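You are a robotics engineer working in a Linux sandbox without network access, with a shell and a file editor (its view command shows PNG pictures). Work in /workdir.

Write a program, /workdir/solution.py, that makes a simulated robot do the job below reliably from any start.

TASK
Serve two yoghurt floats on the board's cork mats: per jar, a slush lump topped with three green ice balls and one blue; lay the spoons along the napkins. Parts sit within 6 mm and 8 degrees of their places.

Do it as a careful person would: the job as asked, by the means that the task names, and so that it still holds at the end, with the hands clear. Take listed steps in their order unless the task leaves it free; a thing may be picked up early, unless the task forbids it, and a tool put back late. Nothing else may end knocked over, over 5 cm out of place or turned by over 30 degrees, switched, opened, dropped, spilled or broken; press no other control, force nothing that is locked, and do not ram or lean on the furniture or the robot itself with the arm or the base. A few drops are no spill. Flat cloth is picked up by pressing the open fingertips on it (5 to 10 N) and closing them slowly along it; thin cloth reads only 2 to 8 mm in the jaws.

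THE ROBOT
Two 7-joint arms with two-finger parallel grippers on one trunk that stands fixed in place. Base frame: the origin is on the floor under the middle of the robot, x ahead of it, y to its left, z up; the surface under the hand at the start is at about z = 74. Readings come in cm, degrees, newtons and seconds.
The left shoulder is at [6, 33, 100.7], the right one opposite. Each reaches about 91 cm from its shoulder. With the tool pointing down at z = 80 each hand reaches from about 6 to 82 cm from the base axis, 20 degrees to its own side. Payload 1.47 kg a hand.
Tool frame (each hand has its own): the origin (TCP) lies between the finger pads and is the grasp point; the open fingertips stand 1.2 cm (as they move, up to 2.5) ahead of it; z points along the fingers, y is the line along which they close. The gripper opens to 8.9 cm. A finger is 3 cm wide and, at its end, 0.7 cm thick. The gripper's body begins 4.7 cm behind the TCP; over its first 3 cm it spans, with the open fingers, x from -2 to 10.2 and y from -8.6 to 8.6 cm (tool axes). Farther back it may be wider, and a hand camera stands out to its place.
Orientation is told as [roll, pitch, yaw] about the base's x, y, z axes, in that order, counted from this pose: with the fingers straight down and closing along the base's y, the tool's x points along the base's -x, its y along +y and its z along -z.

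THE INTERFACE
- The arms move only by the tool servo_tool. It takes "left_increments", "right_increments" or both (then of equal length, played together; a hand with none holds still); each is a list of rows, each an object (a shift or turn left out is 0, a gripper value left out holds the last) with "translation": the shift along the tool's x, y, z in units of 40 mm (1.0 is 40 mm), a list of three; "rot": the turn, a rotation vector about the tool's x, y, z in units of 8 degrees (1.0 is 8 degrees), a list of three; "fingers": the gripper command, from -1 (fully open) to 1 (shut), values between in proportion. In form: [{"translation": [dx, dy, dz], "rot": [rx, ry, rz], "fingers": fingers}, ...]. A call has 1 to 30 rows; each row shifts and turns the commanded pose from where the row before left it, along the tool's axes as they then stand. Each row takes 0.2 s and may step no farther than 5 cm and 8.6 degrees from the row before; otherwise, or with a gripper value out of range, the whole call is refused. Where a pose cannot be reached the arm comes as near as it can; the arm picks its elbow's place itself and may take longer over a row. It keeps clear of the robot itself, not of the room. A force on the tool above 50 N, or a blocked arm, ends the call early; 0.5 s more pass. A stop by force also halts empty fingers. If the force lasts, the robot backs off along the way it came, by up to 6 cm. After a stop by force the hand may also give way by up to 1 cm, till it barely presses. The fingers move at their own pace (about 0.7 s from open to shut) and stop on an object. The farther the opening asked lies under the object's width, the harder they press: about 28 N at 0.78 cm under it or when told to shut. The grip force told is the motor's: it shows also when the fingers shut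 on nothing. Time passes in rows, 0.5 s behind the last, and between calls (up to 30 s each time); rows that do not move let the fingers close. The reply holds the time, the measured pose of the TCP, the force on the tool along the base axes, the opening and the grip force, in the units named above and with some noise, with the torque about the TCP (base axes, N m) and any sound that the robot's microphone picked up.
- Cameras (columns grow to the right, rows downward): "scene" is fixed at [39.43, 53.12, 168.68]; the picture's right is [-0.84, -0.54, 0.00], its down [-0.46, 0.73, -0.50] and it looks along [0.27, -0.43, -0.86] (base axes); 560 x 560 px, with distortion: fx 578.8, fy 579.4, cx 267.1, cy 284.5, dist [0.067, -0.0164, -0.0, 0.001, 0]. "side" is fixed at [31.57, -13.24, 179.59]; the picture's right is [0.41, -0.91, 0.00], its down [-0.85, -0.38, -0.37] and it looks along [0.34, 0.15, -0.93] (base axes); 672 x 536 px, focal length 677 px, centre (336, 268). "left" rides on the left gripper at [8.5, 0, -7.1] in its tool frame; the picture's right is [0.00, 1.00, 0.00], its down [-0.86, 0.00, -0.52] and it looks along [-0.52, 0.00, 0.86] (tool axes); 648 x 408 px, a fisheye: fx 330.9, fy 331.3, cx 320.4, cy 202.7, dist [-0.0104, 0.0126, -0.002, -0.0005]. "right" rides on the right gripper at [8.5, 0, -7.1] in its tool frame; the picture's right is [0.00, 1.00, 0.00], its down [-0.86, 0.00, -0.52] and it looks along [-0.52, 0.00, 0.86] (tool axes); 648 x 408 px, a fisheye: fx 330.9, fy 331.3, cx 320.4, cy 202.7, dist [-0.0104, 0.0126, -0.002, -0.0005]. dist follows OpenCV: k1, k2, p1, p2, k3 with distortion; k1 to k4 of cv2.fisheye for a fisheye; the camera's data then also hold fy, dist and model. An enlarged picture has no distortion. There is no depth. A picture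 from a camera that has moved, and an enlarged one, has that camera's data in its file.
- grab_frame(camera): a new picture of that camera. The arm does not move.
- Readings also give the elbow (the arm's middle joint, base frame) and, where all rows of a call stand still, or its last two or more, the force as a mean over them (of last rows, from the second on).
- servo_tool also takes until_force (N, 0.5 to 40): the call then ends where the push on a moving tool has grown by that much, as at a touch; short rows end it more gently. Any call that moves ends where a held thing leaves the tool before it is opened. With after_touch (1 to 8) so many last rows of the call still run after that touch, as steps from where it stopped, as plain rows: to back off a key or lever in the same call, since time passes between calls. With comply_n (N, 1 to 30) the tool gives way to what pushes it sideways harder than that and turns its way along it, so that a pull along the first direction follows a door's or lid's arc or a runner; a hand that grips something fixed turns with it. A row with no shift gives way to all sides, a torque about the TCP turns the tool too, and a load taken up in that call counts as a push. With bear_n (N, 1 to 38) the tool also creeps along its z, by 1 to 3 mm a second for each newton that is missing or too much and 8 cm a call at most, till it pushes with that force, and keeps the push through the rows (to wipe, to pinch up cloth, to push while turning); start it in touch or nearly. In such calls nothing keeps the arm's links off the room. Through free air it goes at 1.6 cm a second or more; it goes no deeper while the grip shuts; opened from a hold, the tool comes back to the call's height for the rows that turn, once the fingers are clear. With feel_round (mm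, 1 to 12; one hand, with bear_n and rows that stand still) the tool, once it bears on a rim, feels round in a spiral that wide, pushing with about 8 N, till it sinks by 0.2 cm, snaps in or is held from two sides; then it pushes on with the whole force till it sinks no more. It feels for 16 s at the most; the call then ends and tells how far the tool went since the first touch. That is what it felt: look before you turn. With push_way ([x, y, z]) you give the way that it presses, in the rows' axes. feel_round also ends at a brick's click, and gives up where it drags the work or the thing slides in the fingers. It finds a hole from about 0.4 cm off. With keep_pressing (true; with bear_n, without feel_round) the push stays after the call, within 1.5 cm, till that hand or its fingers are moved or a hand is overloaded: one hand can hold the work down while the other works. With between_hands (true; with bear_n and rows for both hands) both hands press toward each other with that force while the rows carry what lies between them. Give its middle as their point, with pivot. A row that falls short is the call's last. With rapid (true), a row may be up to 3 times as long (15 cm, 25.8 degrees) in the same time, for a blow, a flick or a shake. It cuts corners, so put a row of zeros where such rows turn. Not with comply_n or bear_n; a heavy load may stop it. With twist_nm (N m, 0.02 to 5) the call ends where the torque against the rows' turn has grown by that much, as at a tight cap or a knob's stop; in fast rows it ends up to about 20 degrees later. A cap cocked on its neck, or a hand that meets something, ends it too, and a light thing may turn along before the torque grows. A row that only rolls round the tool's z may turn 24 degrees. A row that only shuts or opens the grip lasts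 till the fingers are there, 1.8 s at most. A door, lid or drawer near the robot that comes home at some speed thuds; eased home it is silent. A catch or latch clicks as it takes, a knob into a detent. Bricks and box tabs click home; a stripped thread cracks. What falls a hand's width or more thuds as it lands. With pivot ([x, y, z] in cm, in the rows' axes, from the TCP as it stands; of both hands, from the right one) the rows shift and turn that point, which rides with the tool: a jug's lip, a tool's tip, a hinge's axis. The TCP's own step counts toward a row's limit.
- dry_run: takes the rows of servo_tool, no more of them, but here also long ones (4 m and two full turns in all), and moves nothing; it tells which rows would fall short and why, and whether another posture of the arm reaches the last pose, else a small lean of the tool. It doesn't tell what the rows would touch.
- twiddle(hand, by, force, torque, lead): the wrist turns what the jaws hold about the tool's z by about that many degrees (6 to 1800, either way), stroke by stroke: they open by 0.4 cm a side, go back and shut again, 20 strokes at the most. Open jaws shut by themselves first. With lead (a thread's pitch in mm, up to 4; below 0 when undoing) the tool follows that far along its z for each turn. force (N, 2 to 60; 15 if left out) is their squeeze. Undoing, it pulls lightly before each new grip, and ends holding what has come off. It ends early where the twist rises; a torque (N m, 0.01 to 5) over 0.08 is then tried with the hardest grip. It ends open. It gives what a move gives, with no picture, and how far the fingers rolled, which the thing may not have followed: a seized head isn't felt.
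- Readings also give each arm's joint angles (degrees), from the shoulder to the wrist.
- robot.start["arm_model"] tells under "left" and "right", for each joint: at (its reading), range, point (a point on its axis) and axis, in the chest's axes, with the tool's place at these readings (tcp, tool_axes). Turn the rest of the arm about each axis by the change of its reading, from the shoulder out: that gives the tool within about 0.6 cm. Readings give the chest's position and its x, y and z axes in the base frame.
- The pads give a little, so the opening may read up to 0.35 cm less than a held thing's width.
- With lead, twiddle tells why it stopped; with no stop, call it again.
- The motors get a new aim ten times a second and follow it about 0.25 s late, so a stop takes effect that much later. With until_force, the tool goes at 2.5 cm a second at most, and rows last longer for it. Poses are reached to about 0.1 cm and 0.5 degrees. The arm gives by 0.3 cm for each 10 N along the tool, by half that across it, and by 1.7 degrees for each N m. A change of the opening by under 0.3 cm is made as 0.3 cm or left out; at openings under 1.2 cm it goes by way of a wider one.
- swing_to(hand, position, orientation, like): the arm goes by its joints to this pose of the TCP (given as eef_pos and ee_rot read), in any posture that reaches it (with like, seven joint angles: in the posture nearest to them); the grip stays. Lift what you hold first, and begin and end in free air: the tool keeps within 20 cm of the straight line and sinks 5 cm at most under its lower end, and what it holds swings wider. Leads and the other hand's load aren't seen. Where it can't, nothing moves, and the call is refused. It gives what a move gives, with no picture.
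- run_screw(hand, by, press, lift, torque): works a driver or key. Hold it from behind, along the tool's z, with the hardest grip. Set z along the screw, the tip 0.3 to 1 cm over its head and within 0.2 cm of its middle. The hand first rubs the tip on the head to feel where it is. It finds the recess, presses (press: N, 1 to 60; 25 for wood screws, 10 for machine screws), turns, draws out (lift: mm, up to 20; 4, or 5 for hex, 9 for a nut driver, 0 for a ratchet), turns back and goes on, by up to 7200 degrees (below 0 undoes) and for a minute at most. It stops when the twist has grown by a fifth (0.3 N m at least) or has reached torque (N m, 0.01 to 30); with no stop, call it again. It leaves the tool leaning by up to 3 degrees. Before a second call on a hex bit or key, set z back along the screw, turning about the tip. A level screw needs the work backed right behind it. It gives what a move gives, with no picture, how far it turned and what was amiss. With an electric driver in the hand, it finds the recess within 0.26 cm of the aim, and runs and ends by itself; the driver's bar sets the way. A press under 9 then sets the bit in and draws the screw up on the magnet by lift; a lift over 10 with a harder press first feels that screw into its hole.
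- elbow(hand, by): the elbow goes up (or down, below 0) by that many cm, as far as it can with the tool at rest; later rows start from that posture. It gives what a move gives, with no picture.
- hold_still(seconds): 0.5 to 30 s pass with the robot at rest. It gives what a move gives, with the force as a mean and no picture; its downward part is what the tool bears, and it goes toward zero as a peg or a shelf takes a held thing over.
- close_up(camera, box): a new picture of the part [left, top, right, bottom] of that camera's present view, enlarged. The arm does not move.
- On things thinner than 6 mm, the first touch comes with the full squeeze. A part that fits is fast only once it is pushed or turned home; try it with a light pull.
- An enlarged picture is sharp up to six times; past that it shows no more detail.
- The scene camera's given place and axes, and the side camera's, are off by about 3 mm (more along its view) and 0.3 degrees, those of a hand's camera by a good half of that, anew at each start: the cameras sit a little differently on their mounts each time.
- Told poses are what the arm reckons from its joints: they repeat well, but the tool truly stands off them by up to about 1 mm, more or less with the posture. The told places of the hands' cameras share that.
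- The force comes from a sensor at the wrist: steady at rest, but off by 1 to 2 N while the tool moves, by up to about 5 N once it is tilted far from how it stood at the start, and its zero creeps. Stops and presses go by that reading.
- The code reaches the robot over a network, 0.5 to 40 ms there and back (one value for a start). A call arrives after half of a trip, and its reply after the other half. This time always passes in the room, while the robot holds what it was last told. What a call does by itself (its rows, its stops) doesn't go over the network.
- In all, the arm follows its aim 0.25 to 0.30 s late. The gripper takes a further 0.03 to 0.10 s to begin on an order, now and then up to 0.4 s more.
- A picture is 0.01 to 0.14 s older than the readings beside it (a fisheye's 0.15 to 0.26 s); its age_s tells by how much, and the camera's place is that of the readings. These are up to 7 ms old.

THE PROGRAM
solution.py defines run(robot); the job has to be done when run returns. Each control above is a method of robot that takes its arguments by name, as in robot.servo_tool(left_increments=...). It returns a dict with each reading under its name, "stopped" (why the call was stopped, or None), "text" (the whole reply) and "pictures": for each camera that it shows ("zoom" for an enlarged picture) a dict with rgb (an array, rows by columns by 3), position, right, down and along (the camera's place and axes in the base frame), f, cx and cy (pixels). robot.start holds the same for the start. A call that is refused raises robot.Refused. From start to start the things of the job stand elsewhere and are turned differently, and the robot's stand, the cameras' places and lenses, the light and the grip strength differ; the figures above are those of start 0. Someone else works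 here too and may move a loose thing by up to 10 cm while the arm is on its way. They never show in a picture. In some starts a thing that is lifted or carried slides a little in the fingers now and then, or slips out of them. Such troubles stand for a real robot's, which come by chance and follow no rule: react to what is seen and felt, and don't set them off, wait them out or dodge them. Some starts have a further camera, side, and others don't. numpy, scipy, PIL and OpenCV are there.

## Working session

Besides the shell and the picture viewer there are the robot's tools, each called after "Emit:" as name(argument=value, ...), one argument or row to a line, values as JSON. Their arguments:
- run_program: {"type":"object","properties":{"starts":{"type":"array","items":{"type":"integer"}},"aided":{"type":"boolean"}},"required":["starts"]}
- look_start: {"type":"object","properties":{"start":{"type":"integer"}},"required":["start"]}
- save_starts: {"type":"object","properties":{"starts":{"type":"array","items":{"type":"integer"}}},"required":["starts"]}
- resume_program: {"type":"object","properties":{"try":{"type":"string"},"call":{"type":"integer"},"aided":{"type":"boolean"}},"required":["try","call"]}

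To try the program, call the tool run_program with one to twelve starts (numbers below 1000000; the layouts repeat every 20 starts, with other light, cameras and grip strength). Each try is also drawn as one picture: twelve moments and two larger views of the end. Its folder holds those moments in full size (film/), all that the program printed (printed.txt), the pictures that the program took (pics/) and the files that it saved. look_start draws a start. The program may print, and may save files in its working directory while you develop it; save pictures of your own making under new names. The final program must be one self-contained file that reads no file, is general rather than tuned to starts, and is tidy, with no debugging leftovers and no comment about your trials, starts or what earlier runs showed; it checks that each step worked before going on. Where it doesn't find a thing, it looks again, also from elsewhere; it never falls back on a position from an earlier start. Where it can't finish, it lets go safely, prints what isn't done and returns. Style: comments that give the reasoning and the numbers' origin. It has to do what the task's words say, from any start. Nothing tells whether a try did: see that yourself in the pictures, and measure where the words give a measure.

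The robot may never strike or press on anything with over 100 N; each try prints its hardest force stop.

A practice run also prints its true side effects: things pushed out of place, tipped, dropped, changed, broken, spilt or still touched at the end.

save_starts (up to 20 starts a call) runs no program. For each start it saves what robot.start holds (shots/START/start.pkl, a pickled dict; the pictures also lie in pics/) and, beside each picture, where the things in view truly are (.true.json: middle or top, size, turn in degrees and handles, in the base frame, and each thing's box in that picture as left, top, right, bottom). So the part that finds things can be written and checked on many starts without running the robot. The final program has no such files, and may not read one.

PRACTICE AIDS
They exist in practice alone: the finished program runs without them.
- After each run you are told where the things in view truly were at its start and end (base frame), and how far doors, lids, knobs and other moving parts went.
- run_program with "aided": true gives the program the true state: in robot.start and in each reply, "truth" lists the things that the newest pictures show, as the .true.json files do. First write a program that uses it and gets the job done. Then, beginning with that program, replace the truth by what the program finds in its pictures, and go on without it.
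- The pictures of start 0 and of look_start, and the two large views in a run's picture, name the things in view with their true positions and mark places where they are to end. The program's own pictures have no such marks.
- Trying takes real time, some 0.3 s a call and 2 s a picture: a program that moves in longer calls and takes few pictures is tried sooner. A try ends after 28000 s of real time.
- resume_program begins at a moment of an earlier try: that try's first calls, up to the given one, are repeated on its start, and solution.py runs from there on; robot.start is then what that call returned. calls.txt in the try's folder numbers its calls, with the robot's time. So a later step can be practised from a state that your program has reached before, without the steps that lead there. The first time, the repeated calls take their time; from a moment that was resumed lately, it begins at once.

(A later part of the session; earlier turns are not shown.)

```bash
cd /workdir && ls && wc -l src/* && cat src/a_head.py src/b_arm.py
```

```text
build.sh
dev
m.png
m2.png
m_scene0.png
m_scene1.png
mont.py
notes.txt
pics
rect1.py
runs
shots
solution.py
src
src_016
src_026
src_037
src_044
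start0
t1.py
  144 src/a_head.py
  231 src/b_arm.py
  259 src/c_view.py
  292 src/d_find.py
  418 src/e_plan.py
  662 src/f_job.py
 2006 total
"""Serve two yoghurt floats as the instruction card on the table shows them.

Order: jars onto the cork mats, a slush lump into each, four ice balls onto each lump, spoons
onto the napkins.  Everything is found with the two hand cameras.  Lengths are in cm, angles in
degrees, forces in N; a place is [x, y, z, yaw] of a thing's middle in the base frame.
"""
import contextlib
import itertools
from dataclasses import dataclass

import cv2
import numpy as np
from scipy import ndimage, optimize
from scipy.spatial.transform import Rotation

# ---------------------------------------------------------------------------------------------
# The things, with their sizes as measured in rectified pictures.

TABLE = 74.0                  # height of the table top
UP = np.array([0.0, 0.0, 1.0])
HEADINGS = np.arange(0.0, 360.0, 15.0)
BALLS = ("green", "blue")
KINDS = ("jar", "lump", *BALLS, "spoon")
RADIUS = {"jar": 4.05, "lump": 2.48, "green": 1.2, "blue": 1.2, "spoon": 7.1}
HALF = {"jar": 4.6, "lump": 1.3, "green": 1.2, "blue": 1.2, "spoon": 0.5}    # half the height
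RIM, MOUTH = 3.2, 3.08        # radius of a jar's rim: its middle and its inside
LUMP_EDGES = (0.35, 0.9)      # radii of a lump's edges, round its flat underside and its top
LUMP_IN_JAR = 0.1             # a lump's middle rests this far above its jar's middle
# A spoon's own axes: u across it, v toward its bowl.  Boxes are (u0, u1, v0, v1).
HANDLE = (-0.52, 0.52, -7.1, 1.65)
BOWL = (-1.25, 1.25, 3.5, 6.9)
MID_HANDLE = (HANDLE[2] + HANDLE[3]) / 2
GRIPS = MID_HANDLE + np.array([-2.6, -1.3, 0.0, 1.3, 2.6])    # the v at which it may be held
# The spoons' rest has their axes; its place is the top of its foot.  A handle lies in two forks.
REST = (-4.5, 4.5, -4.3, 4.3)
FORKS = [(u - 1.2, u + 1.2, v - 0.5, v + 0.5) for u in (-2.6, 2.6) for v in (-3.5, 3.05)]
REST_TOP, SADDLE, FORK_TOP = TABLE + 0.8, TABLE + 1.6, TABLE + 2.2
LOW_TOP = TABLE + 0.9         # the top of the dish and of the mould
# The board's own axes: u along it toward the napkin at its end, v across; its place is its top.
BOARD = (-16.0, 16.0, -7.0, 7.0)
BOARD_TOP = TABLE + 1.7
MATS, MAT_RADIUS, MAT_DEPTH = (-11.0, 5.0), 3.45, 0.5
NAPKINS = [(u - 2.0, u + 2.0, -6.4, 6.4) for u in (-3.0, 13.0)]
# The card's plan view shows the balls in a square round the jar's axis, blue toward +u and -v.
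# Given are each ball's direction from the axis, and where it waits till the last one is in.
TOPPING = (("green", 135.0, 135.0), ("green", 45.0, 51.0), ("green", 225.0, 219.0),
           ("blue", -45.0, -45.0))
TOPPING_RADIUS = 1.73         # four 2.4 cm balls that all but touch
AT_WALL = 2.05                # a ball this far from the jar's axis lies against the glass
# The card stands on a foot 42 wide and leans back; its place is the middle of that foot, with
# u pointing behind it.
CARD_HALF, CARD_HEIGHT, CARD_LEAN = 21.0, 26.0, 28.0


class Trouble(Exception):
    """A step went otherwise than planned: the hands are cleared and the table is looked over."""


class OutOfReach(Trouble):
    """A move fell short, with the arm stretched out or a joint at its end."""


@dataclass(eq=False)
class Thing:
    kind: str
    place: np.ndarray
    served: bool = False
    tilt: float = 0.0         # if it has fallen badly; a lump's yaw is then the way its top faces

    def beside(self, points):
        """Level distance of points from the thing."""
        u, v, z = np.moveaxis(to_own(self.place, points), -1, 0)
        if self.kind == "spoon":
            return np.minimum(outside(HANDLE, u, v), outside(BOWL, u, v))
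        if self.kind == "jar":    # it narrows from its belly to its rim
            return np.hypot(u, v) - np.interp(z, (-0.6, HALF["jar"]), (RADIUS["jar"], RIM + 0.15))
        return np.hypot(u, v) - RADIUS[self.kind]


def unit(degrees):
    """Level direction(s) as 3-vectors."""
    a = np.radians(degrees)
    return np.stack([np.cos(a), np.sin(a), 0.0 * a], -1)


def wrap(degrees):
    return (degrees + 180.0) % 360.0 - 180.0


def apart(a, b):
    """Level distance between two places."""
    return float(np.hypot(a[0] - b[0], a[1] - b[1]))


def direction(start, points):
    """Level direction from a place to the point(s)."""
    d = np.asarray(points)[..., :2] - start[:2]
    return np.degrees(np.arctan2(d[..., 1], d[..., 0]))


def axes_of(place):
    return np.array([unit(place[3]), unit(place[3] + 90.0), [0.0, 0.0, 1.0]])


def to_room(place, points):
    return place[:3] + np.asarray(points) @ axes_of(place)


def to_own(place, points):
    return (np.asarray(points) - place[:3]) @ axes_of(place).T


def outside(box, u, v):
    """Distance of (u, v) from a box, below zero within it."""
    du, dv = np.maximum(box[0] - u, u - box[1]), np.maximum(box[2] - v, v - box[3])
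    return corner(du, dv)


def over_box(place, box, points):
    """The same for points of the room and a box in the own axes of a place."""
    own = to_own(place, points)
    return outside(box, own[..., 0], own[..., 1])


def corner(a, b):
    """Signed distance from a corner, given the signed distances from its two faces."""
    return np.hypot(np.maximum(a, 0.0), np.maximum(b, 0.0)) + np.minimum(np.maximum(a, b), 0.0)


def block(xs, ys, zs, step=0.8):
    """Points along the twelve edges of a box."""
    lines = [np.linspace(a, b, 2 + int(abs(b - a) / step)) for a, b in (xs, ys, zs)]
    points = np.array(list(itertools.product(*lines)))
    on_face = (points == points.min(0)) | (points == points.max(0))
    return points[on_face.sum(1) >= 2]


def skin(kind):
    """Points on a thing's surface, in its own axes."""
    if kind == "spoon":
        return np.vstack([block(box[:2], box[2:], (-0.5, 0.5)) for box in (HANDLE, BOWL)])
    ring = RADIUS[kind] * unit(np.arange(0.0, 360.0, 15.0))
    return np.vstack([ring * size + [0.0, 0.0, height * HALF[kind]]
                      for size, height in ((0.75, -1.0), (1.0, -0.5), (1.0, 0.4), (0.83, 1.0))])


# ---------------------------------------------------------------------------------------------
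# Arms.  A pose is [x, y, z, heading, tilt, roll]: the heading is the way the hand's camera
# stands out from the tool, the tilt swings the fingers toward that heading about their closing
# line (which so stays level), and the roll tips the closing line.

HANDS = ("left", "right")
SIDE = {"left": 1.0, "right": -1.0}
OPEN = 8.9                    # widest opening of the jaws
PAD = 1.55                    # half the width of a finger pad
TRAVEL = 90.0                 # TCP height at which the hand and a held lump clear a served jar


def tool_axes(pose):
    """The tool's x, y, z axes as matrix columns, for one pose or an array of poses."""
    pose = np.asarray(pose, float)
    angles = np.stack([pose[..., 5], -pose[..., 4], pose[..., 3]], -1).reshape(-1, 3)
    turned = Rotation.from_euler("xyz", angles, degrees=True).as_matrix()
    return turned.reshape(pose.shape[:-1] + (3, 3)) * [1.0, -1.0, -1.0]


def pose_with(point, in_tool, heading, tilt, roll=0.0):
    """The pose(s) with the tool-frame point in_tool at the given point of the room."""
    poses = np.stack(np.broadcast_arrays(0.0, 0.0, 0.0, heading, tilt, roll), -1)
    poses[..., :3] = point - np.einsum("...ij,...j->...i", tool_axes(poses), in_tool)
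    return poses


def carried(poses, cloud):
    """Where a cloud of tool-frame points is at each of the poses."""
    return poses[:, None, :3] + np.einsum("nij,pj->npi", tool_axes(poses), cloud)


def shifted(pose, by):
    return pose + np.r_[by, 0.0, 0.0, 0.0]


def raised(pose, z=TRAVEL):
    return shifted(pose, [0.0, 0.0, max(z - pose[2], 0.0)])


def drawn_back(pose, by):
    return shifted(pose, -by * tool_axes(pose)[:, 2])


def tip(gap):
    """How far the fingertips stand ahead of the TCP: they swing on 5.5 cm links, from 1.2 cm
    when fully open to 2.5 cm when nearly shut."""
    return np.sqrt(5.5 ** 2 - (gap / 2 - 0.9) ** 2) - 3.0


def gripper(gap):
    """The gripper's convex parts as clouds of tool-frame points, from the fingertips back."""
    g, t = gap / 2, tip(gap)
    knee = np.array([0.0, np.interp(gap, (1.0, 7.7), (5.6, 8.3)),
                     -np.interp(gap, (1.0, 5.0, 7.7), (4.0, 5.0, 6.2))])
    link = block((-0.7, 0.7), (g + 1.0, g + 3.0), (t - 5.5, t - 6.5))
    finger = [block((-PAD, PAD), (g, g + 0.7), (t, t - 3.8)),
              block((-0.75, 0.75), (g + 0.7, g + 1.35), (t - 0.85, t - 4.2)),
              block((-1.4, 1.4), (g, g + 1.7), (t - 3.6, t - 5.4)),
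              np.vstack([link, knee + block((-0.7, 0.7), (-0.8, 0.0), (0.0, -1.0))])]
    body = [block((-2.3, 2.3), (-5.2, 5.2), (-4.7, -9.0), 1.6),
            block((-5.6, 3.7), (-4.3, 4.3), (-8.3, -15.5), 2.5),
            block((7.5, 11.1), (-1.6, 1.6), (-6.6, -9.9), 1.2)]       # the camera
    return finger + [part * [1.0, -1.0, 1.0] for part in finger] + body


class Arm:
    """One arm: what it can reach, and moves between poses."""

    def __init__(self, link, hand):
        self.link, self.hand = link, hand
        model = link.robot.start["arm_model"][hand]
        joints = np.array(model["point"]) + link.reading["chest position"]
        self.shoulder = joints[0]
        upper, fore = (np.linalg.norm(joints[a] - joints[b]) for a, b in ((3, 0), (4, 3)))
        self.span = upper + fore
        # The wrist's middle lies behind the TCP and off the tool's axis, to any side.
        along = np.array(model["tool_axes"][2])
        wrist = np.array(model["tcp"]) - model["point"][4]
        self.wrist_back = wrist @ along
        self.wrist_side = np.linalg.norm(wrist - self.wrist_back * along)
        self.home = np.array([32.0, SIDE[hand] * 48.0, 100.0, 0.0, 0.0, 0.0])
        self.aim = None
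        self.sync()

    def bearing(self, point):
        """Direction from the shoulder to the point(s): the heading with the last joint midway."""
        return direction(self.shoulder, point)

    def read(self, name):
        return self.link.reading[f"{self.hand}_{name}"]

    @property
    def gap(self):
        return self.read("finger_gap")

    def measured(self):
        """The pose as read, its heading counted through as the last joint stands."""
        roll, pitch, yaw = self.read("ee_rot")
        place = np.array(self.read("eef_pos"))
        if self.aim is None:
            near = self.bearing(place) + SIDE[self.hand] * self.read("joint angles")[6]
        else:
            near = self.aim[3]
        return np.r_[place, near + wrap(yaw + 180.0 - near), pitch, -roll]

    def sync(self):
        """Go on from the measured pose, so that small offsets never add up."""
        self.aim = self.measured()

    def slack(self, poses):
        """Reach to spare (cm) at each pose; below zero it is out of the arm's range."""
        poses = np.asarray(poses)
        along = tool_axes(poses)[..., 2]
        flange = poses[..., :3] - self.wrist_back * along
        d = flange - self.shoulder
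        axial = (d * along).sum(-1)
        radial = np.linalg.norm(d - axial[..., None] * along, axis=-1)
        stretch = np.hypot(axial, radial - self.wrist_side)
        # The last joint ends at 175 degrees; 25 are kept for the elbow's own swing.
        twist = 150.0 - np.abs(poses[..., 3] - self.bearing(flange))
        # Near the shoulder the elbow folds up and the first joint would have to whip round.
        folded = np.minimum(stretch - 22.0, np.hypot(d[..., 0], d[..., 1]) - 17.0)
        return np.minimum(np.minimum(self.span - 0.8 - stretch, folded), twist / 5.0)

    def rows(self, poses, gap=None):
        """Servo rows that lead through the poses, each in the axes of the one before."""
        rows, last = [], self.aim
        for pose in poses:
            axes = tool_axes(last)
            turn = Rotation.from_matrix(axes.T @ tool_axes(pose)).as_rotvec(degrees=True)
            rows.append({"translation": (axes.T @ (pose[:3] - last[:3]) / 4.0).tolist(),
                         "rot": (turn / 8.0).tolist()})
            last = pose
        if gap is not None:
            rows[0]["fingers"] = float(np.clip(1.0 - 2.0 * gap / OPEN, -1.0, 1.0))
        return rows

    def steps(self, way, step):
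        """The waypoints cut into rows of at most step cm and 8 degrees, eased at each end."""
        poses, last = [], self.aim
        for goal in way:
            d = goal - last
            length = max(np.linalg.norm(d[:3]) / step, np.abs(d[3:]).sum() / 8.0)
            if length > 1e-3:
                count = np.arange(1.0, np.ceil(length) + 3)
                speed = np.minimum(np.minimum(count, count[::-1]) / 3.0, 1.0)
                poses += [last + d * s for s in np.cumsum(speed) / speed.sum()]
            last = goal
        return poses or [last]

    def play(self, poses, gap=None, **options):
        """Run the poses as rows; returns why that was stopped, or None."""
        return self.link.play({self: poses}, gap, **options)

    def move(self, *way, step=4.0, gap=None):
        return self.play(self.steps(way, step), gap)

    def rise(self, z):
        """Go straight up to that height, as nearly as the joints allow."""
        for _ in range(12):
            with contextlib.suppress(OutOfReach):
                self.move(raised(self.aim, z), step=2.0)
                return

    def askew(self):
        """Whether the elbow has wandered so far round that the first joint may meet its end, or
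        the wrist has flipped, which costs 15 cm of reach."""
        angles = self.read("joint angles")
        return not -20.0 < angles[2] < 80.0 or abs(angles[4]) > 90.0 or angles[5] < 0.0

    def swing_home(self):
        """Go home by the joints, which brings the elbow back up over the line to the hand."""
        if self.aim[2] < TRAVEL + 4.0:            # on its way, the tool may sink by 5 cm
            raise Trouble(f"the {self.hand} hand is too low to swing home")
        self.link.reading = self.link.robot.swing_to(
            hand=self.hand, position=self.home[:3].tolist(), orientation=[0.0, 0.0, 180.0],
            like=[-45.0, -37.0, 14.0, 143.0, 8.0, 73.0, -38.0])
        self.aim = None
        self.sync()

    def feel(self, goal, force, step):
        """Move in a line until the push grows by force; returns True if something was met."""
        count = max(1, int(np.ceil(np.linalg.norm(goal[:3] - self.aim[:3]) / step)))
        poses = np.linspace(self.aim, goal, count + 1)[1:]
        return self.play(list(poses), until_force=force) is not None

    def grip(self, gap):
        """Set the opening; the still rows behind it cover the gripper's late start."""
        self.play([self.aim] * 3, gap)

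    def settle(self):
        """Let the arm come to rest: it follows 0.3 s late and pictures are up to 0.3 s old."""
        self.link.reading = self.link.robot.hold_still(seconds=0.5)
        self.sync()

    def trim(self, pose):
        """Come to rest at the pose more exactly than one move does, which misses by 0.1 cm."""
        self.settle()
        for _ in range(3):
            if apart(self.aim, pose) > 0.04:
                self.play([pose])
                self.settle()


class Link:
    """The robot's controls, with the newest readings."""

    def __init__(self, robot):
        self.robot, self.reading = robot, robot.start

    def play(self, ways, gap=None, **options):
        """Lead each arm through its poses, all at once; returns why that was stopped, or None."""
        count = max(len(way) for way in ways.values())
        for first in range(0, count, 30):
            parts = {arm: (way + way[-1:] * count)[first:min(first + 30, count)]
                     for arm, way in ways.items()}
            rows = {f"{arm.hand}_increments": arm.rows(part, gap) for arm, part in parts.items()}
            self.reading = self.robot.servo_tool(**rows, **options)
            stopped, short = self.reading["stopped"], "out of reach" in self.reading["text"]
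            for arm, part in parts.items():
                arm.aim = part[-1]
                if stopped or short:
                    arm.sync()
            if stopped:
                return stopped
            if short:
                raise OutOfReach("an arm fell short of its aim")
        return None
```

```bash
cd /workdir && cat src/c_view.py && cat src/e_plan.py
```

```text
# ---------------------------------------------------------------------------------------------
# Pictures.  Colours are log ratios to green, less those of the table, which takes the camera's
# cast out.  Measured so (red, blue): green ball (-.03, -.43), blue ball (-.20, .08), yoghurt and
# slush (.17, -.25), spoon handle (.28, -.38), board (.41, -.30), paper (.12, -.10).

CAMERA = np.array([8.5, 0.0, -7.1])       # a hand camera's place in the tool frame
LAMPS = unit(210.0)                       # the room is lit from behind the robot's right shoulder
CELL = 0.25                               # side of a cell of the maps of the table
MAP_X, MAP_Y = np.meshgrid(np.arange(18.0, 100.0, CELL), np.arange(-70.0, 70.0, CELL),
                           indexing="ij")


def level(z):
    """The maps' cells as points at the height z."""
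    return np.stack([MAP_X, MAP_Y, np.full_like(MAP_X, z)], -1)


def cells(points):
    """Map indices of points."""
    index = np.rint((points[..., :2] - [MAP_X[0, 0], MAP_Y[0, 0]]) / CELL).astype(int)
    index = np.clip(index, 0, np.array(MAP_X.shape) - 1)
    return index[..., 0], index[..., 1]


class View:
    """One picture of a hand camera, with the parts that the gripper covers marked as unseen."""

    def __init__(self, picture, pose, gap):
        self.picture, self.pose, self.gap = picture, pose, gap
        self.axes = np.array([picture["right"], picture["down"], picture["along"]])
        self.eye = np.array(picture["position"], float)
        self.rgb = cv2.GaussianBlur(np.asarray(picture["rgb"], np.float32), (0, 0), 0.7)
        self.chroma = np.log(self.rgb[..., ::2] + 8.0) - np.log(self.rgb[..., 1:2] + 8.0)
        self.maps = {"light": self.rgb.mean(2) / 150.0,        # the table reads about 150
                     "burnt": np.float32(self.rgb.max(2) > 248)}
        rows, columns = np.indices(self.rgb.shape[:2])
        # The fisheye's corners are black and the gripper's body fills the lowest rows.
        self.seen = ((np.hypot(columns - picture["cx"], rows - picture["cy"]) < 335)
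                     & (rows < 385)).astype(np.uint8)

    def calibrate(self, shift, cast):
        """Apply the camera's true place on its mount and the table's colour as it sees it."""
        self.eye = self.picture["position"] + tool_axes(self.pose) @ shift
        red, blue = np.moveaxis(self.chroma - np.float32(cast), 2, 0)
        light = self.maps["light"]
        faded = 0.2 * np.clip((self.rgb[..., 2] - 205.0) / 50.0, 0.0, 1.0)    # blue clips first
        self.maps.update(red=red, green=-red - blue, blue=blue - red + faded, cream=red - blue,
                         tan=(red - blue) * light, tint=np.hypot(red, blue),
                         slush=red - blue + 0.4 * light, steel=red - blue - 0.5 * light,
                         line=cv2.morphologyEx(light, cv2.MORPH_BLACKHAT, np.ones((7, 7))))
        for part in gripper(self.gap)[:8]:
            self.hide(self.pose[:3] + part @ tool_axes(self.pose).T)
        return self

    def project(self, points):
        """Pixel indices of points, by the fisheye model."""
        p = self.picture
        q = (points - self.eye) @ self.axes.T
        off = np.hypot(q[..., 0], q[..., 1]) + 1e-9
        angle = np.minimum(np.arctan2(off, q[..., 2]), 1.5)
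        scale = angle * np.polyval([*p["dist"][::-1], 1.0], angle ** 2) / off
        pixels = q[..., :2] * scale[..., None] * [p["f"], p["fy"]] + [p["cx"], p["cy"]]
        return (pixels - 0.5).astype(np.float32)

    def hide(self, points):
        """Mark what lies behind a convex cloud of points as unseen."""
        hull = cv2.convexHull(np.rint(self.project(points)).astype(np.int32))
        cv2.fillConvexPoly(self.seen, hull, 0)
        cv2.polylines(self.seen, [hull], True, 0, 6)

    def sample(self, feature, points):
        """The feature at a 2-D array of points, and which of them are seen."""
        pixels = self.project(points)
        values = cv2.remap(self.maps[feature], pixels, None, cv2.INTER_LINEAR,
                           borderMode=cv2.BORDER_REPLICATE)
        return values, cv2.remap(self.seen, pixels, None, cv2.INTER_NEAREST) > 0


def top_view(views, feature, z):
    """The feature on the level z as a map, mostly from the steepest views; 0 where unseen."""
    points = level(z)
    total, weights = 0.0, 1e-9
    for view in views:
        values, seen = view.sample(feature, points)
        weight = seen * ((view.eye[2] - z) / np.linalg.norm(points - view.eye, axis=-1)) ** 10
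        weight *= 1.0 - 0.99 * view.sample("burnt", points)[0]
        total, weights = total + weight * values, weights + weight
    return np.float32(total / weights)


def matches(image, area, pattern, size, floor, spacing, yaws=(0.0,)):
    """Where in the area a map is higher within a pattern than on each of its sides, as (x, y, yaw),
    the best first.  pattern(u, v) gives the inner region and the sides, out to size."""
    x, y = np.meshgrid(*[np.arange(-size, size + CELL / 2, CELL)] * 2, indexing="ij")
    scores = []
    for c, s, _ in unit(np.asarray(yaws)):
        within, *sides = (np.float32(region / region.sum())
                          for region in pattern(c * x + s * y, c * y - s * x))
        scores.append(np.min([cv2.filter2D(image, -1, within - side) for side in sides], 0))
    best, turn = np.max(scores, 0) * area, np.argmax(scores, 0)
    found = []
    while best.max() > floor and len(found) < 16:
        at = np.unravel_index(best.argmax(), best.shape)
        found.append((MAP_X[at], MAP_Y[at], yaws[turn[at]]))
        best[np.hypot(MAP_X - MAP_X[at], MAP_Y - MAP_Y[at]) < spacing] = 0.0
    return found


# ---------------------------------------------------------------------------------------------
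# Fitting an outline to the edges in one or more views.

@dataclass
class Edge:
    """A chain of points with the feature higher on its left, as the camera sees it."""
    points: np.ndarray
    feature: str
    step: float               # a step in the feature that is clearly this edge
    rough: float = 0.04       # how far the true edge may wander from the chain
    form: str = "step"        # or "either" side higher, or a thin dark "line"


@dataclass
class Fit:
    place: np.ndarray
    agree: float              # share of the seen outline that has an edge where it should
    weakest: float            # the same for its worst edge, low also if that is hardly seen
    cover: float              # share of the outline that is seen, in the best view


def profiles(view, outline, place, offsets):
    """For each piece of the outline: edge strength across it, the blur of that, whether it is
    seen, how each number of the place moves it, and which edge it belongs to."""
    edges = outline(view, place)
    nudged = [outline(view, place + nudge) for nudge in 0.01 * np.eye(len(place))]
    pitch = offsets[1] - offsets[0]
    for k, edge in enumerate(edges):
        middles = (edge.points[1:] + edge.points[:-1]) / 2
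        rays = middles - view.eye
        across = np.cross(rays, np.diff(edge.points, axis=0))
        across /= np.linalg.norm(across, axis=1, keepdims=True)
        values, seen = view.sample(edge.feature,
                                   middles[:, None] + offsets[:, None] * across[:, None])
        blur = np.hypot(edge.rough, np.linalg.norm(rays, axis=1).mean() / view.picture["f"])
        width = blur / pitch
        order = 2 if edge.form == "line" else 1
        slope = ndimage.gaussian_filter1d(values, width, order=order, mode="nearest")
        # Scaled so that a sharp step, or a line as wide as the blur, reads its own height.
        strength = 2.5 * (-width) ** order * slope / edge.step
        if edge.form == "either":
            strength = np.abs(strength)
        moves = np.array([other[k].points - edge.points for other in nudged]) / 0.01
        levers = np.einsum("pnc,nc->np", (moves[:, 1:] + moves[:, :-1]) / 2, across)
        yield (strength * seen, np.full(len(rays), blur), seen[:, len(offsets) // 2], levers,
               np.full(len(rays), k))


def fit(views, outline, guess, search, doubt):
    """The place near guess at which outline(view, place) lies on edges.  Each number is first
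    searched within +-search, then all are refined, held to the guess within about doubt."""
    guess, search, doubt = (np.asarray(a, float) for a in (guess, search, doubt))
    place, pitch = guess.copy(), 0.04
    for stage in range(4):
        reach = 0.6 if stage else 0.6 + 1.5 * search[:3].max()
        offsets = pitch * np.arange(-int(reach / pitch), int(reach / pitch) + 1)
        parts = [[np.concatenate(a) for a in zip(*profiles(view, outline, place, offsets))]
                 for view in views]
        cover = max(part[2].mean() for part in parts)
        strength, blur, seen, levers, owner = (np.concatenate(a) for a in zip(*parts))
        if seen.sum() < 6:
            return Fit(guess, 0.0, 0.0, 0.0)
        if stage == 0:
            votes = ndimage.uniform_filter1d(np.tanh(np.maximum(strength, -0.2)), 3)
            trials = np.array(list(itertools.product(
                *[np.linspace(-s, s, 17) if s else [0.0] for s in search])), np.float32)
            index = np.rint((trials @ np.float32(levers.T) - offsets[0]) / pitch).astype(int)
            totals = votes[np.arange(len(votes)), index.clip(0, len(offsets) - 1)].sum(1)
            place += trials[totals.argmax()]
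            continue
        strength, blur, levers = strength[seen], blur[seen], levers[seen]
        near = strength * (np.abs(offsets) < (4.0 - 0.6 * stage) * blur[:, None])
        peak = near[:, 1:-1].argmax(1) + 1
        low, top, high = (strength[np.arange(len(peak)), peak + k] for k in (-1, 0, 1))
        between = np.clip((high - low) / np.maximum(4 * top - 2 * low - 2 * high, 1e-6), -1, 1)
        errors, change = offsets[peak] + pitch * between, np.zeros(len(place))
        for _ in range(5):
            misfit = (errors - levers @ change) / blur
            weight = np.clip(top, 0.0, 1.0) ** 2 / blur ** 2 / (1.0 + misfit ** 2) ** 2
            change = np.linalg.solve(levers.T * weight @ levers + np.diag(doubt ** -2.0),
                                     levers.T * weight @ errors + (guess - place) / doubt ** 2)
        place += change
    good = (top > 0.5) & (np.abs(misfit) < 1.5)
    shares = np.bincount(owner[seen], good, owner.max() + 1) / np.maximum(
        np.bincount(owner, seen), 0.4 * np.bincount(owner))
    return Fit(place, good.mean(), shares.min(), cover)


def chain(a, b, step=0.3):
    return np.linspace(a, b, 2 + int(np.linalg.norm(np.subtract(b, a)) / step))


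def loop(box, step=0.3):
    """A level box's outline, anticlockwise from above."""
    corners = [(box[i], box[j], 0.0) for i, j in ((0, 2), (1, 2), (1, 3), (0, 3), (0, 2))]
    return np.vstack([chain(a, b, step)[:-1] for a, b in zip(corners, corners[1:])]
                     + corners[:1])


CIRCLE = unit(np.linspace(0.0, 360.0, 61))


def silhouette(view, middle, radius, half, rounding, axis=UP):
    """The outline of a drum whose lower and upper edge are rounded by the two radii given; that
    of a ball if all sizes are equal."""
    ray = middle - view.eye
    distance = np.linalg.norm(ray)
    side = np.cross(ray, view.axes[1])
    side /= np.linalg.norm(side)
    lean = radius / distance
    around = unit(np.linspace(0.0, 360.0, 241))[:, :2] @ [side, np.cross(side, ray / distance)]
    normals = around * np.sqrt(1 - lean ** 2) - lean * ray / distance
    along = normals @ axis[:, None]
    outward, rounding = normals - along * axis, np.where(along < 0.0, *rounding)
    points = (middle + (radius - rounding) * outward / np.linalg.norm(outward, axis=1, keepdims=True)
              + rounding * normals + (half - rounding) * np.tanh(8.0 * along) * axis)
    length = np.r_[0.0, np.linalg.norm(np.diff(points @ view.axes[:2].T, axis=0), axis=1).cumsum()]
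    return np.column_stack([np.interp(np.linspace(0.0, length[-1], len(CIRCLE)), length, column)
                            for column in points.T])


def finger_outline(view, shift):
    """The edges of the fully open pads as they seem to stand if the camera is off its told place
    by shift.  That is some 0.15 cm on each axis, as much as a ball has to spare in a jar."""
    inner, outer, end, side = 4.465, 5.24, 1.075, 1.48
    pieces = (((-side, inner, end - 2.6), (-side, inner, end - 0.15)),
              ((0.15 - side, inner, end), (1.2, inner, end)),
              ((side, inner + 0.25, end), (side, inner + 0.6, end)),
              ((side, outer, end - 0.2), (side, outer, end - 2.2)))
    chains = [np.linspace(a, b, 13) for a, b in pieces]
    chains += [points[::-1] * [1.0, -1.0, 1.0] for points in chains]
    return [Edge(view.pose[:3] + (points - shift) @ tool_axes(view.pose).T, "light", 0.3, 0.02)
            for points in chains]


def table_cast(views):
    """The table's colour in a camera: it fills most of the working area."""
    points = level(TABLE)[48:240:4, 80:-80:4]
    colours = []
    for view in views:
        columns, rows = np.rint(view.project(points.reshape(-1, 3))).astype(int).T
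        above_fingers = (rows >= 0) & (rows < 240) & (columns > 40) & (columns < 600)
        at = rows[above_fingers], columns[above_fingers]
        colours.append(view.chroma[at][view.maps["burnt"][at] == 0])
    colours = np.concatenate(colours)
    cast = np.median(colours, 0)
    for _ in range(3):
        cast = np.median(colours[np.linalg.norm(colours - cast, axis=1) < 0.07], 0)
    return cast


# ---------------------------------------------------------------------------------------------
# What stands on the table, and the choice of hand, hold and way.

ABOVE_RIM = 0.2               # the fingers don't fit into a jar with a load: they stop this high


@dataclass
class Jaws:
    """Openings for one kind of thing.  Ice and slush dent when they are squeezed by more than
    about 0.2 cm, however little force the motor tells, so they are held by opening, not by force."""
    wide: float               # on the way down to it
    asked: float              # to hold it
    holding: tuple            # what the opening reads with it in the grip
    loose: float              # to let it go


JAWS = {"jar": Jaws(OPEN, 0.0, (6.7, 8.6), OPEN), "lump": Jaws(6.6, 4.52, (4.6, 5.2), 6.6),
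        "green": Jaws(4.0, 2.25, (2.0, 2.6), 3.0), "spoon": Jaws(2.6, 0.0, (0.5, 1.4), 2.2)}
JAWS["blue"] = JAWS["green"]


@dataclass
class Goal:
    place: np.ndarray
    jar: Thing = None         # the jar that the thing goes into, if any


@dataclass
class Hold:
    """How the hand stands to a thing."""
    middle: np.ndarray        # the thing's middle in the tool frame
    heading: float            # for a spoon, counted from the spoon's yaw
    tilt: float
    roll: float
    cost: float
    family: tuple             # a thing taken by one hold can be put down by any of its family


def holds(kind):
    """The holds for a kind of thing.  Tilting adds reach, about 4 cm for each 10 degrees."""
< truncated lines 302-408 >
...rks, over(FORK_TOP)))
        if self.card is not None:
            u, v, z = np.moveaxis(to_own(self.card, points), -1, 0)
            lean = np.radians(CARD_LEAN)
            before = corner(z * np.sin(lean) - u * np.cos(lean), np.abs(v) - CARD_HALF)
            room = np.minimum(room, corner(before, z - CARD_HEIGHT))
        for thing in self.things:
            if thing not in skip and near(thing.place):
                above = points[..., 2] - thing.place[2] - HALF[thing.kind]
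                room = np.minimum(room, corner(thing.beside(points), 2.0 * above))
        return room

    def room_at(self, poses, cloud, skip=()):
        """The least clearance of a cloud of tool-frame points at each pose."""
        return self.clearance(carried(poses, cloud), skip).min(1)


def pose_for(arm, kind, hold, goal, middle=None):
    """The pose in which the hand takes or lets go a thing at the goal."""
    heading = hold.heading + (goal.place[3] if kind == "spoon" else 0.0)
    bearing = arm.bearing(goal.place)
    pose = pose_with(goal.place[:3], hold.middle if middle is None else middle,
                     bearing + wrap(heading - bearing), hold.tilt, hold.roll)
    if goal.jar is not None:
        corner_of_pad = tool_axes(pose) @ [-PAD, 0.0, tip(JAWS[kind].asked)]
        pose[2] = goal.jar.place[2] + HALF["jar"] + ABOVE_RIM - corner_of_pad[2]
    return pose


def rate(room, arm, poses, cloud, skip=()):
    """How well each pose suits the arm: 0 at best, -inf if it is out of reach or has no room.
    All obstacles stand on the table, so the way straight down to a free pose is free."""
    slack = np.minimum(arm.slack(poses), arm.slack([raised(pose) for pose in poses]))
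    clear = np.zeros(len(poses))
    if (slack > 0.0).any():
        clear[slack > 0.0] = room.room_at(poses[slack > 0.0], cloud, skip)
    twist = np.abs(poses[:, 3] - arm.bearing(poses))
    # A nearer look may yet shift a place by 0.4 cm, so less room than that costs dear.
    score = -(2.0 * np.maximum(1.5 - clear, 0.0) ** 2 + 0.5 * np.maximum(2.0 - slack, 0.0)
              + 20.0 * np.maximum(0.55 - np.minimum(clear, slack), 0.0) + (twist / 150.0) ** 2)
    return np.where(clear > 0.15, room.chance.normal(score, room.blur), -np.inf)


def ranked(room, arm, thing, goal, choices, middle=None):
    """The best (score, hold) of each family for the thing at the goal."""
    jaws = JAWS[thing.kind]
    skip = [thing] + [other for other in room.things if goal.jar and other.served]
    poses = np.array([pose_for(arm, thing.kind, hold, goal, middle) for hold in choices])
    cloud = np.vstack(gripper(jaws.wide) + gripper(np.mean(jaws.holding))[0:8:4])
    give = 0.1 if middle is None else 0.3         # the fingertips may just touch down beside it
    scores = rate(room, arm, shifted(poses, give * UP), cloud, skip)
    best = {}
    for score, hold in zip(scores - [hold.cost for hold in choices], choices):
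        if score > best.get(hold.family, (-np.inf,))[0]:
            best[hold.family] = score, hold
    return best


@dataclass
class Plan:
    score: float
    arm: Arm
    thing: Thing
    hold: Hold
    goal: Goal


def plan_move(room, arms, things, goal):
    """The best way to bring one of the things to the goal.  If no hand can do it well in one go,
    the plan ends at a free spot of the table from which it can be taken anew."""
    kind = things[0].kind
    choices = holds(kind)

    def options(thing, at):
        return [ranked(room, arm, thing, at, choices) for arm in arms]

    def join(thing, first, last, at):
        plans = [Plan(score + put[family][0], arm, thing, hold, at)
                 for arm, take, put in zip(arms, first, last)
                 for family, (score, hold) in take.items() if family in put]
        return max(plans, key=lambda plan: plan.score, default=Plan(-np.inf, None, thing, None, at))

    takes = {thing: options(thing, Goal(thing.place)) for thing in things}
    puts = options(things[0], goal)
    best = max((join(thing, takes[thing], puts, goal) for thing in things),
               key=lambda plan: plan.score)
    detour = 8.0              # what a second handling costs, in the units of the scores
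    if best.score < -detour:
        thing = max(things, key=lambda thing: max(
            [score for take in takes[thing] for score, _ in take.values()], default=-np.inf))
        for spot in itertools.islice(free_spots(room, thing), 60 if kind == "spoon" else 8):
            there = options(thing, spot)
            first = join(thing, takes[thing], there, spot)
            first.score += join(thing, there, puts, goal).score - detour
            best = max(best, first, key=lambda plan: plan.score)
    return best if np.isfinite(best.score) else None


def free_spots(room, thing):
    """Bare spots where both hands reach, on which the thing can be set down for a moment."""
    points = np.array(list(itertools.product(np.arange(32.0, 70.0, 3.0), np.arange(-24.0, 25.0, 3.0),
                                             [TABLE])))
    spare = room.clearance(points, (TABLE, thing)) - RADIUS[thing.kind]
    spare[~room.area[cells(points)]] = 0.0
    merit = np.minimum(spare, 3.5) - 0.05 * np.hypot(points[:, 0] - 45.0, 2.0 * points[:, 1])
    for k in np.argsort(-merit):
        if spare[k] > 1.0:
            for yaw in np.arange(0.0, 360.0, 30.0) if thing.kind == "spoon" else [0.0]:
                yield Goal(np.r_[points[k, :2], TABLE + HALF[thing.kind], yaw])


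def plan_pass(room, arms, spoon, place, spare):
    """Each hand's hold and pose for passing a spoon from one to the other just above a place of
    the table, or None.  They lean 45 degrees to their own sides, which is as far as they can so
    low, and so the spoon ends rolled by a quarter turn."""
    if abs(unit(place[3])[0]) > 0.6 or place[2] > TABLE + 1.0:
        return None           # only beside a spoon that points about ahead do the arms keep apart
    cloud, found = np.vstack(gripper(JAWS["green"].wide)), []
    for arm, v in zip(arms, GRIPS[[-1, 0]]):
        options = []
        for hold in holds("spoon"):
            if hold.family[0] == v and not (hold.tilt or hold.roll):
                upright = pose_for(arm, "spoon", hold, Goal(place))
                roll = -45.0 * SIDE[arm.hand] * np.sign(unit(upright[3])[0])
                pose = pose_with(place[:3] + 2.5 * UP, hold.middle, upright[3], 0.0, roll)
                poses = np.array([upright, pose, drawn_back(pose, 10.0)])
                options.append((rate(room, arm, poses, cloud, [spoon]).min(), hold, pose))
        score, *best = max(options, key=lambda option: option[0])
        if score < spare - 4.0:
            return None
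        found.append(best)
    return found


def shifts_within(most, step):
    """A grid of level shifts of at most that length."""
    line = np.arange(-most, most + step / 2, step)
    grid = np.array(list(itertools.product(line, line, [0.0])))
    return grid[np.linalg.norm(grid, axis=1) <= most]


def distances(points, place):
    return np.linalg.norm(points[..., :2] - place[:2], axis=-1)


def drop_point(goal, balls):
    """The goal moved by a little, so that a ball falling there passes the rim and the other
    balls by as much as it can: a graze would send it across the jar."""
    points, radius = goal.place[:3] + shifts_within(0.6, 0.02), RADIUS["green"]
    spare = [MOUTH - 0.1 - radius - distances(points, goal.jar.place)]
    spare += [distances(points, ball.place) - 2.0 * radius for ball in balls]
    best = np.argmax(np.min(spare, 0).clip(max=0.3) - 0.1 * distances(points, goal.place))
    return Goal(np.r_[points[best], goal.place[3]], goal.jar)


def useful_shifts(jar, targets):
    """Shifts that bring the things in a jar nearer to their targets, as (thing, shift), the best
    first.  Balls go round the axis, all the same way, as far as the glass and the others allow."""
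    axis, found = jar.place, []
    turns = [direction(axis, thing.place) - direction(axis, target)
             for thing, target in targets.items()]
    common = direction(np.zeros(2), unit(np.array(turns)).sum(0))
    for (thing, target), most in itertools.product(targets.items(), (0.8, 0.5, 0.3)):
        shifts = shifts_within(most, 0.05)
        points, radius = thing.place[:3] + shifts, apart(target, axis)
        turn = common + wrap(direction(axis, points) - direction(axis, target) - common)
        error = (distances(points, axis) - radius) ** 2 + (radius * np.radians(turn)) ** 2
        length = np.linalg.norm(shifts, axis=1)
        free = (length > 0.12) & (distances(points, axis) < max(AT_WALL, apart(thing.place, axis)) + 0.03)
        for other, part in itertools.product(targets.keys() - {thing}, (0.5, 1.0)):
            touching = min(2.0 * RADIUS[thing.kind], apart(thing.place, other.place))
            free &= distances(thing.place[:3] + part * shifts, other.place) > touching - 0.01
        gain = (error[length.argmin()] - error) * free
        if gain.max() > 0.03:
            found.append((gain.max(), thing, shifts[gain.argmax()]))
    return [(thing, shift) for _, thing, shift in sorted(found, key=lambda item: -item[0])]


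def touches(rolls):
    """The ways in which the shut fingertips can rest on a thing, as columns: heading from the
    bearing, tilt, roll, the touching point's x and y in the tool frame, and how far beside the
    thing's top that is.  Leaning fingers touch with their lowest edge; on a ball also with
    their end face, and then the last number is NaN."""
    found = []
    for turn, tilt, roll in itertools.product(np.arange(-135.0, 136.0, 15.0), np.arange(-16.0, 33.0, 8.0),
                                              np.arange(-24.0, 25.0, 8.0)):
        xs, ys = (-1.2, -0.6, 0.0, 0.6, 1.2), (-0.3, 0.0, 0.3)
        found += itertools.product([turn], [tilt], [roll], [-PAD * np.sign(tilt)] if tilt else xs,
                                   [0.7 * np.sign(roll)] if roll else ys, [0.0] if rolls else (0.0, 0.5, 1.0))
        if rolls and 0.0 < np.hypot(tilt, roll) < 26.0:
            found += itertools.product([turn], [tilt], [roll], xs, ys, [np.nan])
    return np.array(found).T


def plan_stroke(arm, jar, thing, others, by):
    """First and last pose of a stroke that shifts a thing within a jar, with the shut fingertips
    resting on it; None if the fingers don't fit.  A lump is dragged along, while a ball rolls
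    and so goes half as far as the fingers."""
    rolls = thing.kind in BALLS
    turn, tilt, roll, x, y, back = touches(rolls)
    heading, flat, back = arm.bearing(jar.place) + turn, np.isnan(back), np.nan_to_num(back)
    normal = np.where(flat[:, None], -tool_axes(pose_with(0.0, UP, heading, tilt, roll))[..., 2], UP)
    rolled = rolls * (normal[:, 2:] * by - np.outer(normal @ by, UP))
    touch = thing.place[:3] + HALF[thing.kind] * normal - rolled / 2 - back[:, None] * unit(heading)
    first = pose_with(touch, np.c_[x, y, np.full_like(x, tip(0.0))], heading, tilt, roll)
    last = first + np.c_[by + rolled, np.zeros_like(rolled)]
    sideways = np.abs(unit(heading + 90.0) @ by)
    cost = (0.2 * np.abs(x) + (1.0 + flat) * (tilt ** 2 + 2.0 * roll ** 2) / 400.0
            + np.abs(heading - arm.aim[3]) / 180.0
            + back * (0.3 + sideways)             # a drag beside its middle would turn the lump
            + rolls * 2.0 * np.maximum(np.abs(y) + sideways / 2 - 0.4, 0.0))
    slack = np.minimum(arm.slack(first), arm.slack(shifted(last, 5.0 * UP)))
    cost += 0.5 * np.maximum(1.5 - slack, 0.0)
    order = np.flatnonzero((slack > 0.0) & (back * thing.tilt == 0.0))      # a crest is narrow
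    order = order[cost[order].argsort()]
    cloud = np.vstack([gripper(0.0)[k] for k in (0, 1, 2, 4, 5, 6)])
    for part in np.array_split(order, 6):         # the cheapest first: this takes long
        points = np.hstack([carried(first[part], cloud), carried(last[part], cloud)])
        inside = points[..., 2] < jar.place[2] + HALF["jar"] + 0.5
        spare = MOUTH - (distances(points, jar.place) * inside).max(1)
        for ball in others:
            gap = np.linalg.norm(points - ball.place[:3], axis=2).min(1) - RADIUS[ball.kind]
            spare = np.minimum(spare, 2.0 * gap)
        if (spare > 0.15).any():
            best = part[np.argmax(5.0 * np.minimum(spare, 0.45) - cost[part] - 99.0 * (spare <= 0.15))]
            return first[best], last[best]
    return None


def plan_righting(arm, jar, lump):
    """The same for a lump that does not lie flat.  Its crest is drawn toward its underside as far
    as the fingers can go, and downward once it leans: the glass then levers its foot out."""
    leaning = lump.tilt < 90.0
    way = unit(direction(jar.place, lump.place) if leaning else lump.place[3] + 180.0)
    crest = (lump.place[:3] + RADIUS["lump"] * UP
             + way * np.interp(lump.tilt, (45.0, 68.0, 90.0), (0.8, 0.15, -0.4)))
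    under_crest = Thing("lump", crest - HALF["lump"] * UP, tilt=lump.tilt)
    tries = (plan_stroke(arm, jar, under_crest, (), length * (way - 0.3 * leaning * UP))
             for length in np.arange(2.8, 0.3, -0.3))
    return next(filter(None, tries), None)


def route(room, arm, goal, cloud, heights, tilts, skip=()):
    """Waypoints to a pose: up, across and down, as low and as straight as there is room for, and
    on the way tilted by no more than the first of the tilts that the arm's reach allows."""
    start = arm.aim
    across = unit(direction(start, goal) + 90.0)
    ends = itertools.product(*[sorted({max(height, pose[2]) for height in heights})
                               for pose in (start, goal)])
    ways = sorted(itertools.product(tilts, ends, (0.0, -8.0, 8.0, -15.0, 15.0, -24.0, 24.0),
                                    (0.75, 0.5, 0.25)),
                  key=lambda way: (way[0], 0.7 * way[1][0] + 0.3 * way[1][1] + 0.12 * abs(way[2])))
    best = -np.inf, None
    for tilt, (leaving, arriving), aside, part in ways:
        first, last = raised(start, leaving), raised(goal, arriving)
        straight = first + part * (last - first)
        middle = np.minimum(shifted(straight, aside * across), [999.0, 999.0, leaving, 999.0, tilt, 999.0])
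        bent = np.abs(middle - straight).max() > 1.0
        poses = np.vstack([np.linspace(a, b, 3 + int(np.abs(b - a).max() / 2.0))
                           for a, b in ((first, middle), (middle, last))])
        room_left = room.room_at(poses, cloud, skip)
        # Where the way begins or ends in a tight place, it need not be roomier than that.
        margin = min(room_left.min() - min(1.5, room_left[0], room_left[-1]) + 0.2,
                     arm.slack(poses).min() + 0.8,
                     middle[0] - min(24.0, first[0], last[0]) + 0.1)      # nearer is the robot's own
        if margin > best[0]:
            best = margin, [first, middle, last, goal] if bent else [first, last, goal]
        if margin > 0.0:
            break
    return best[1]
```

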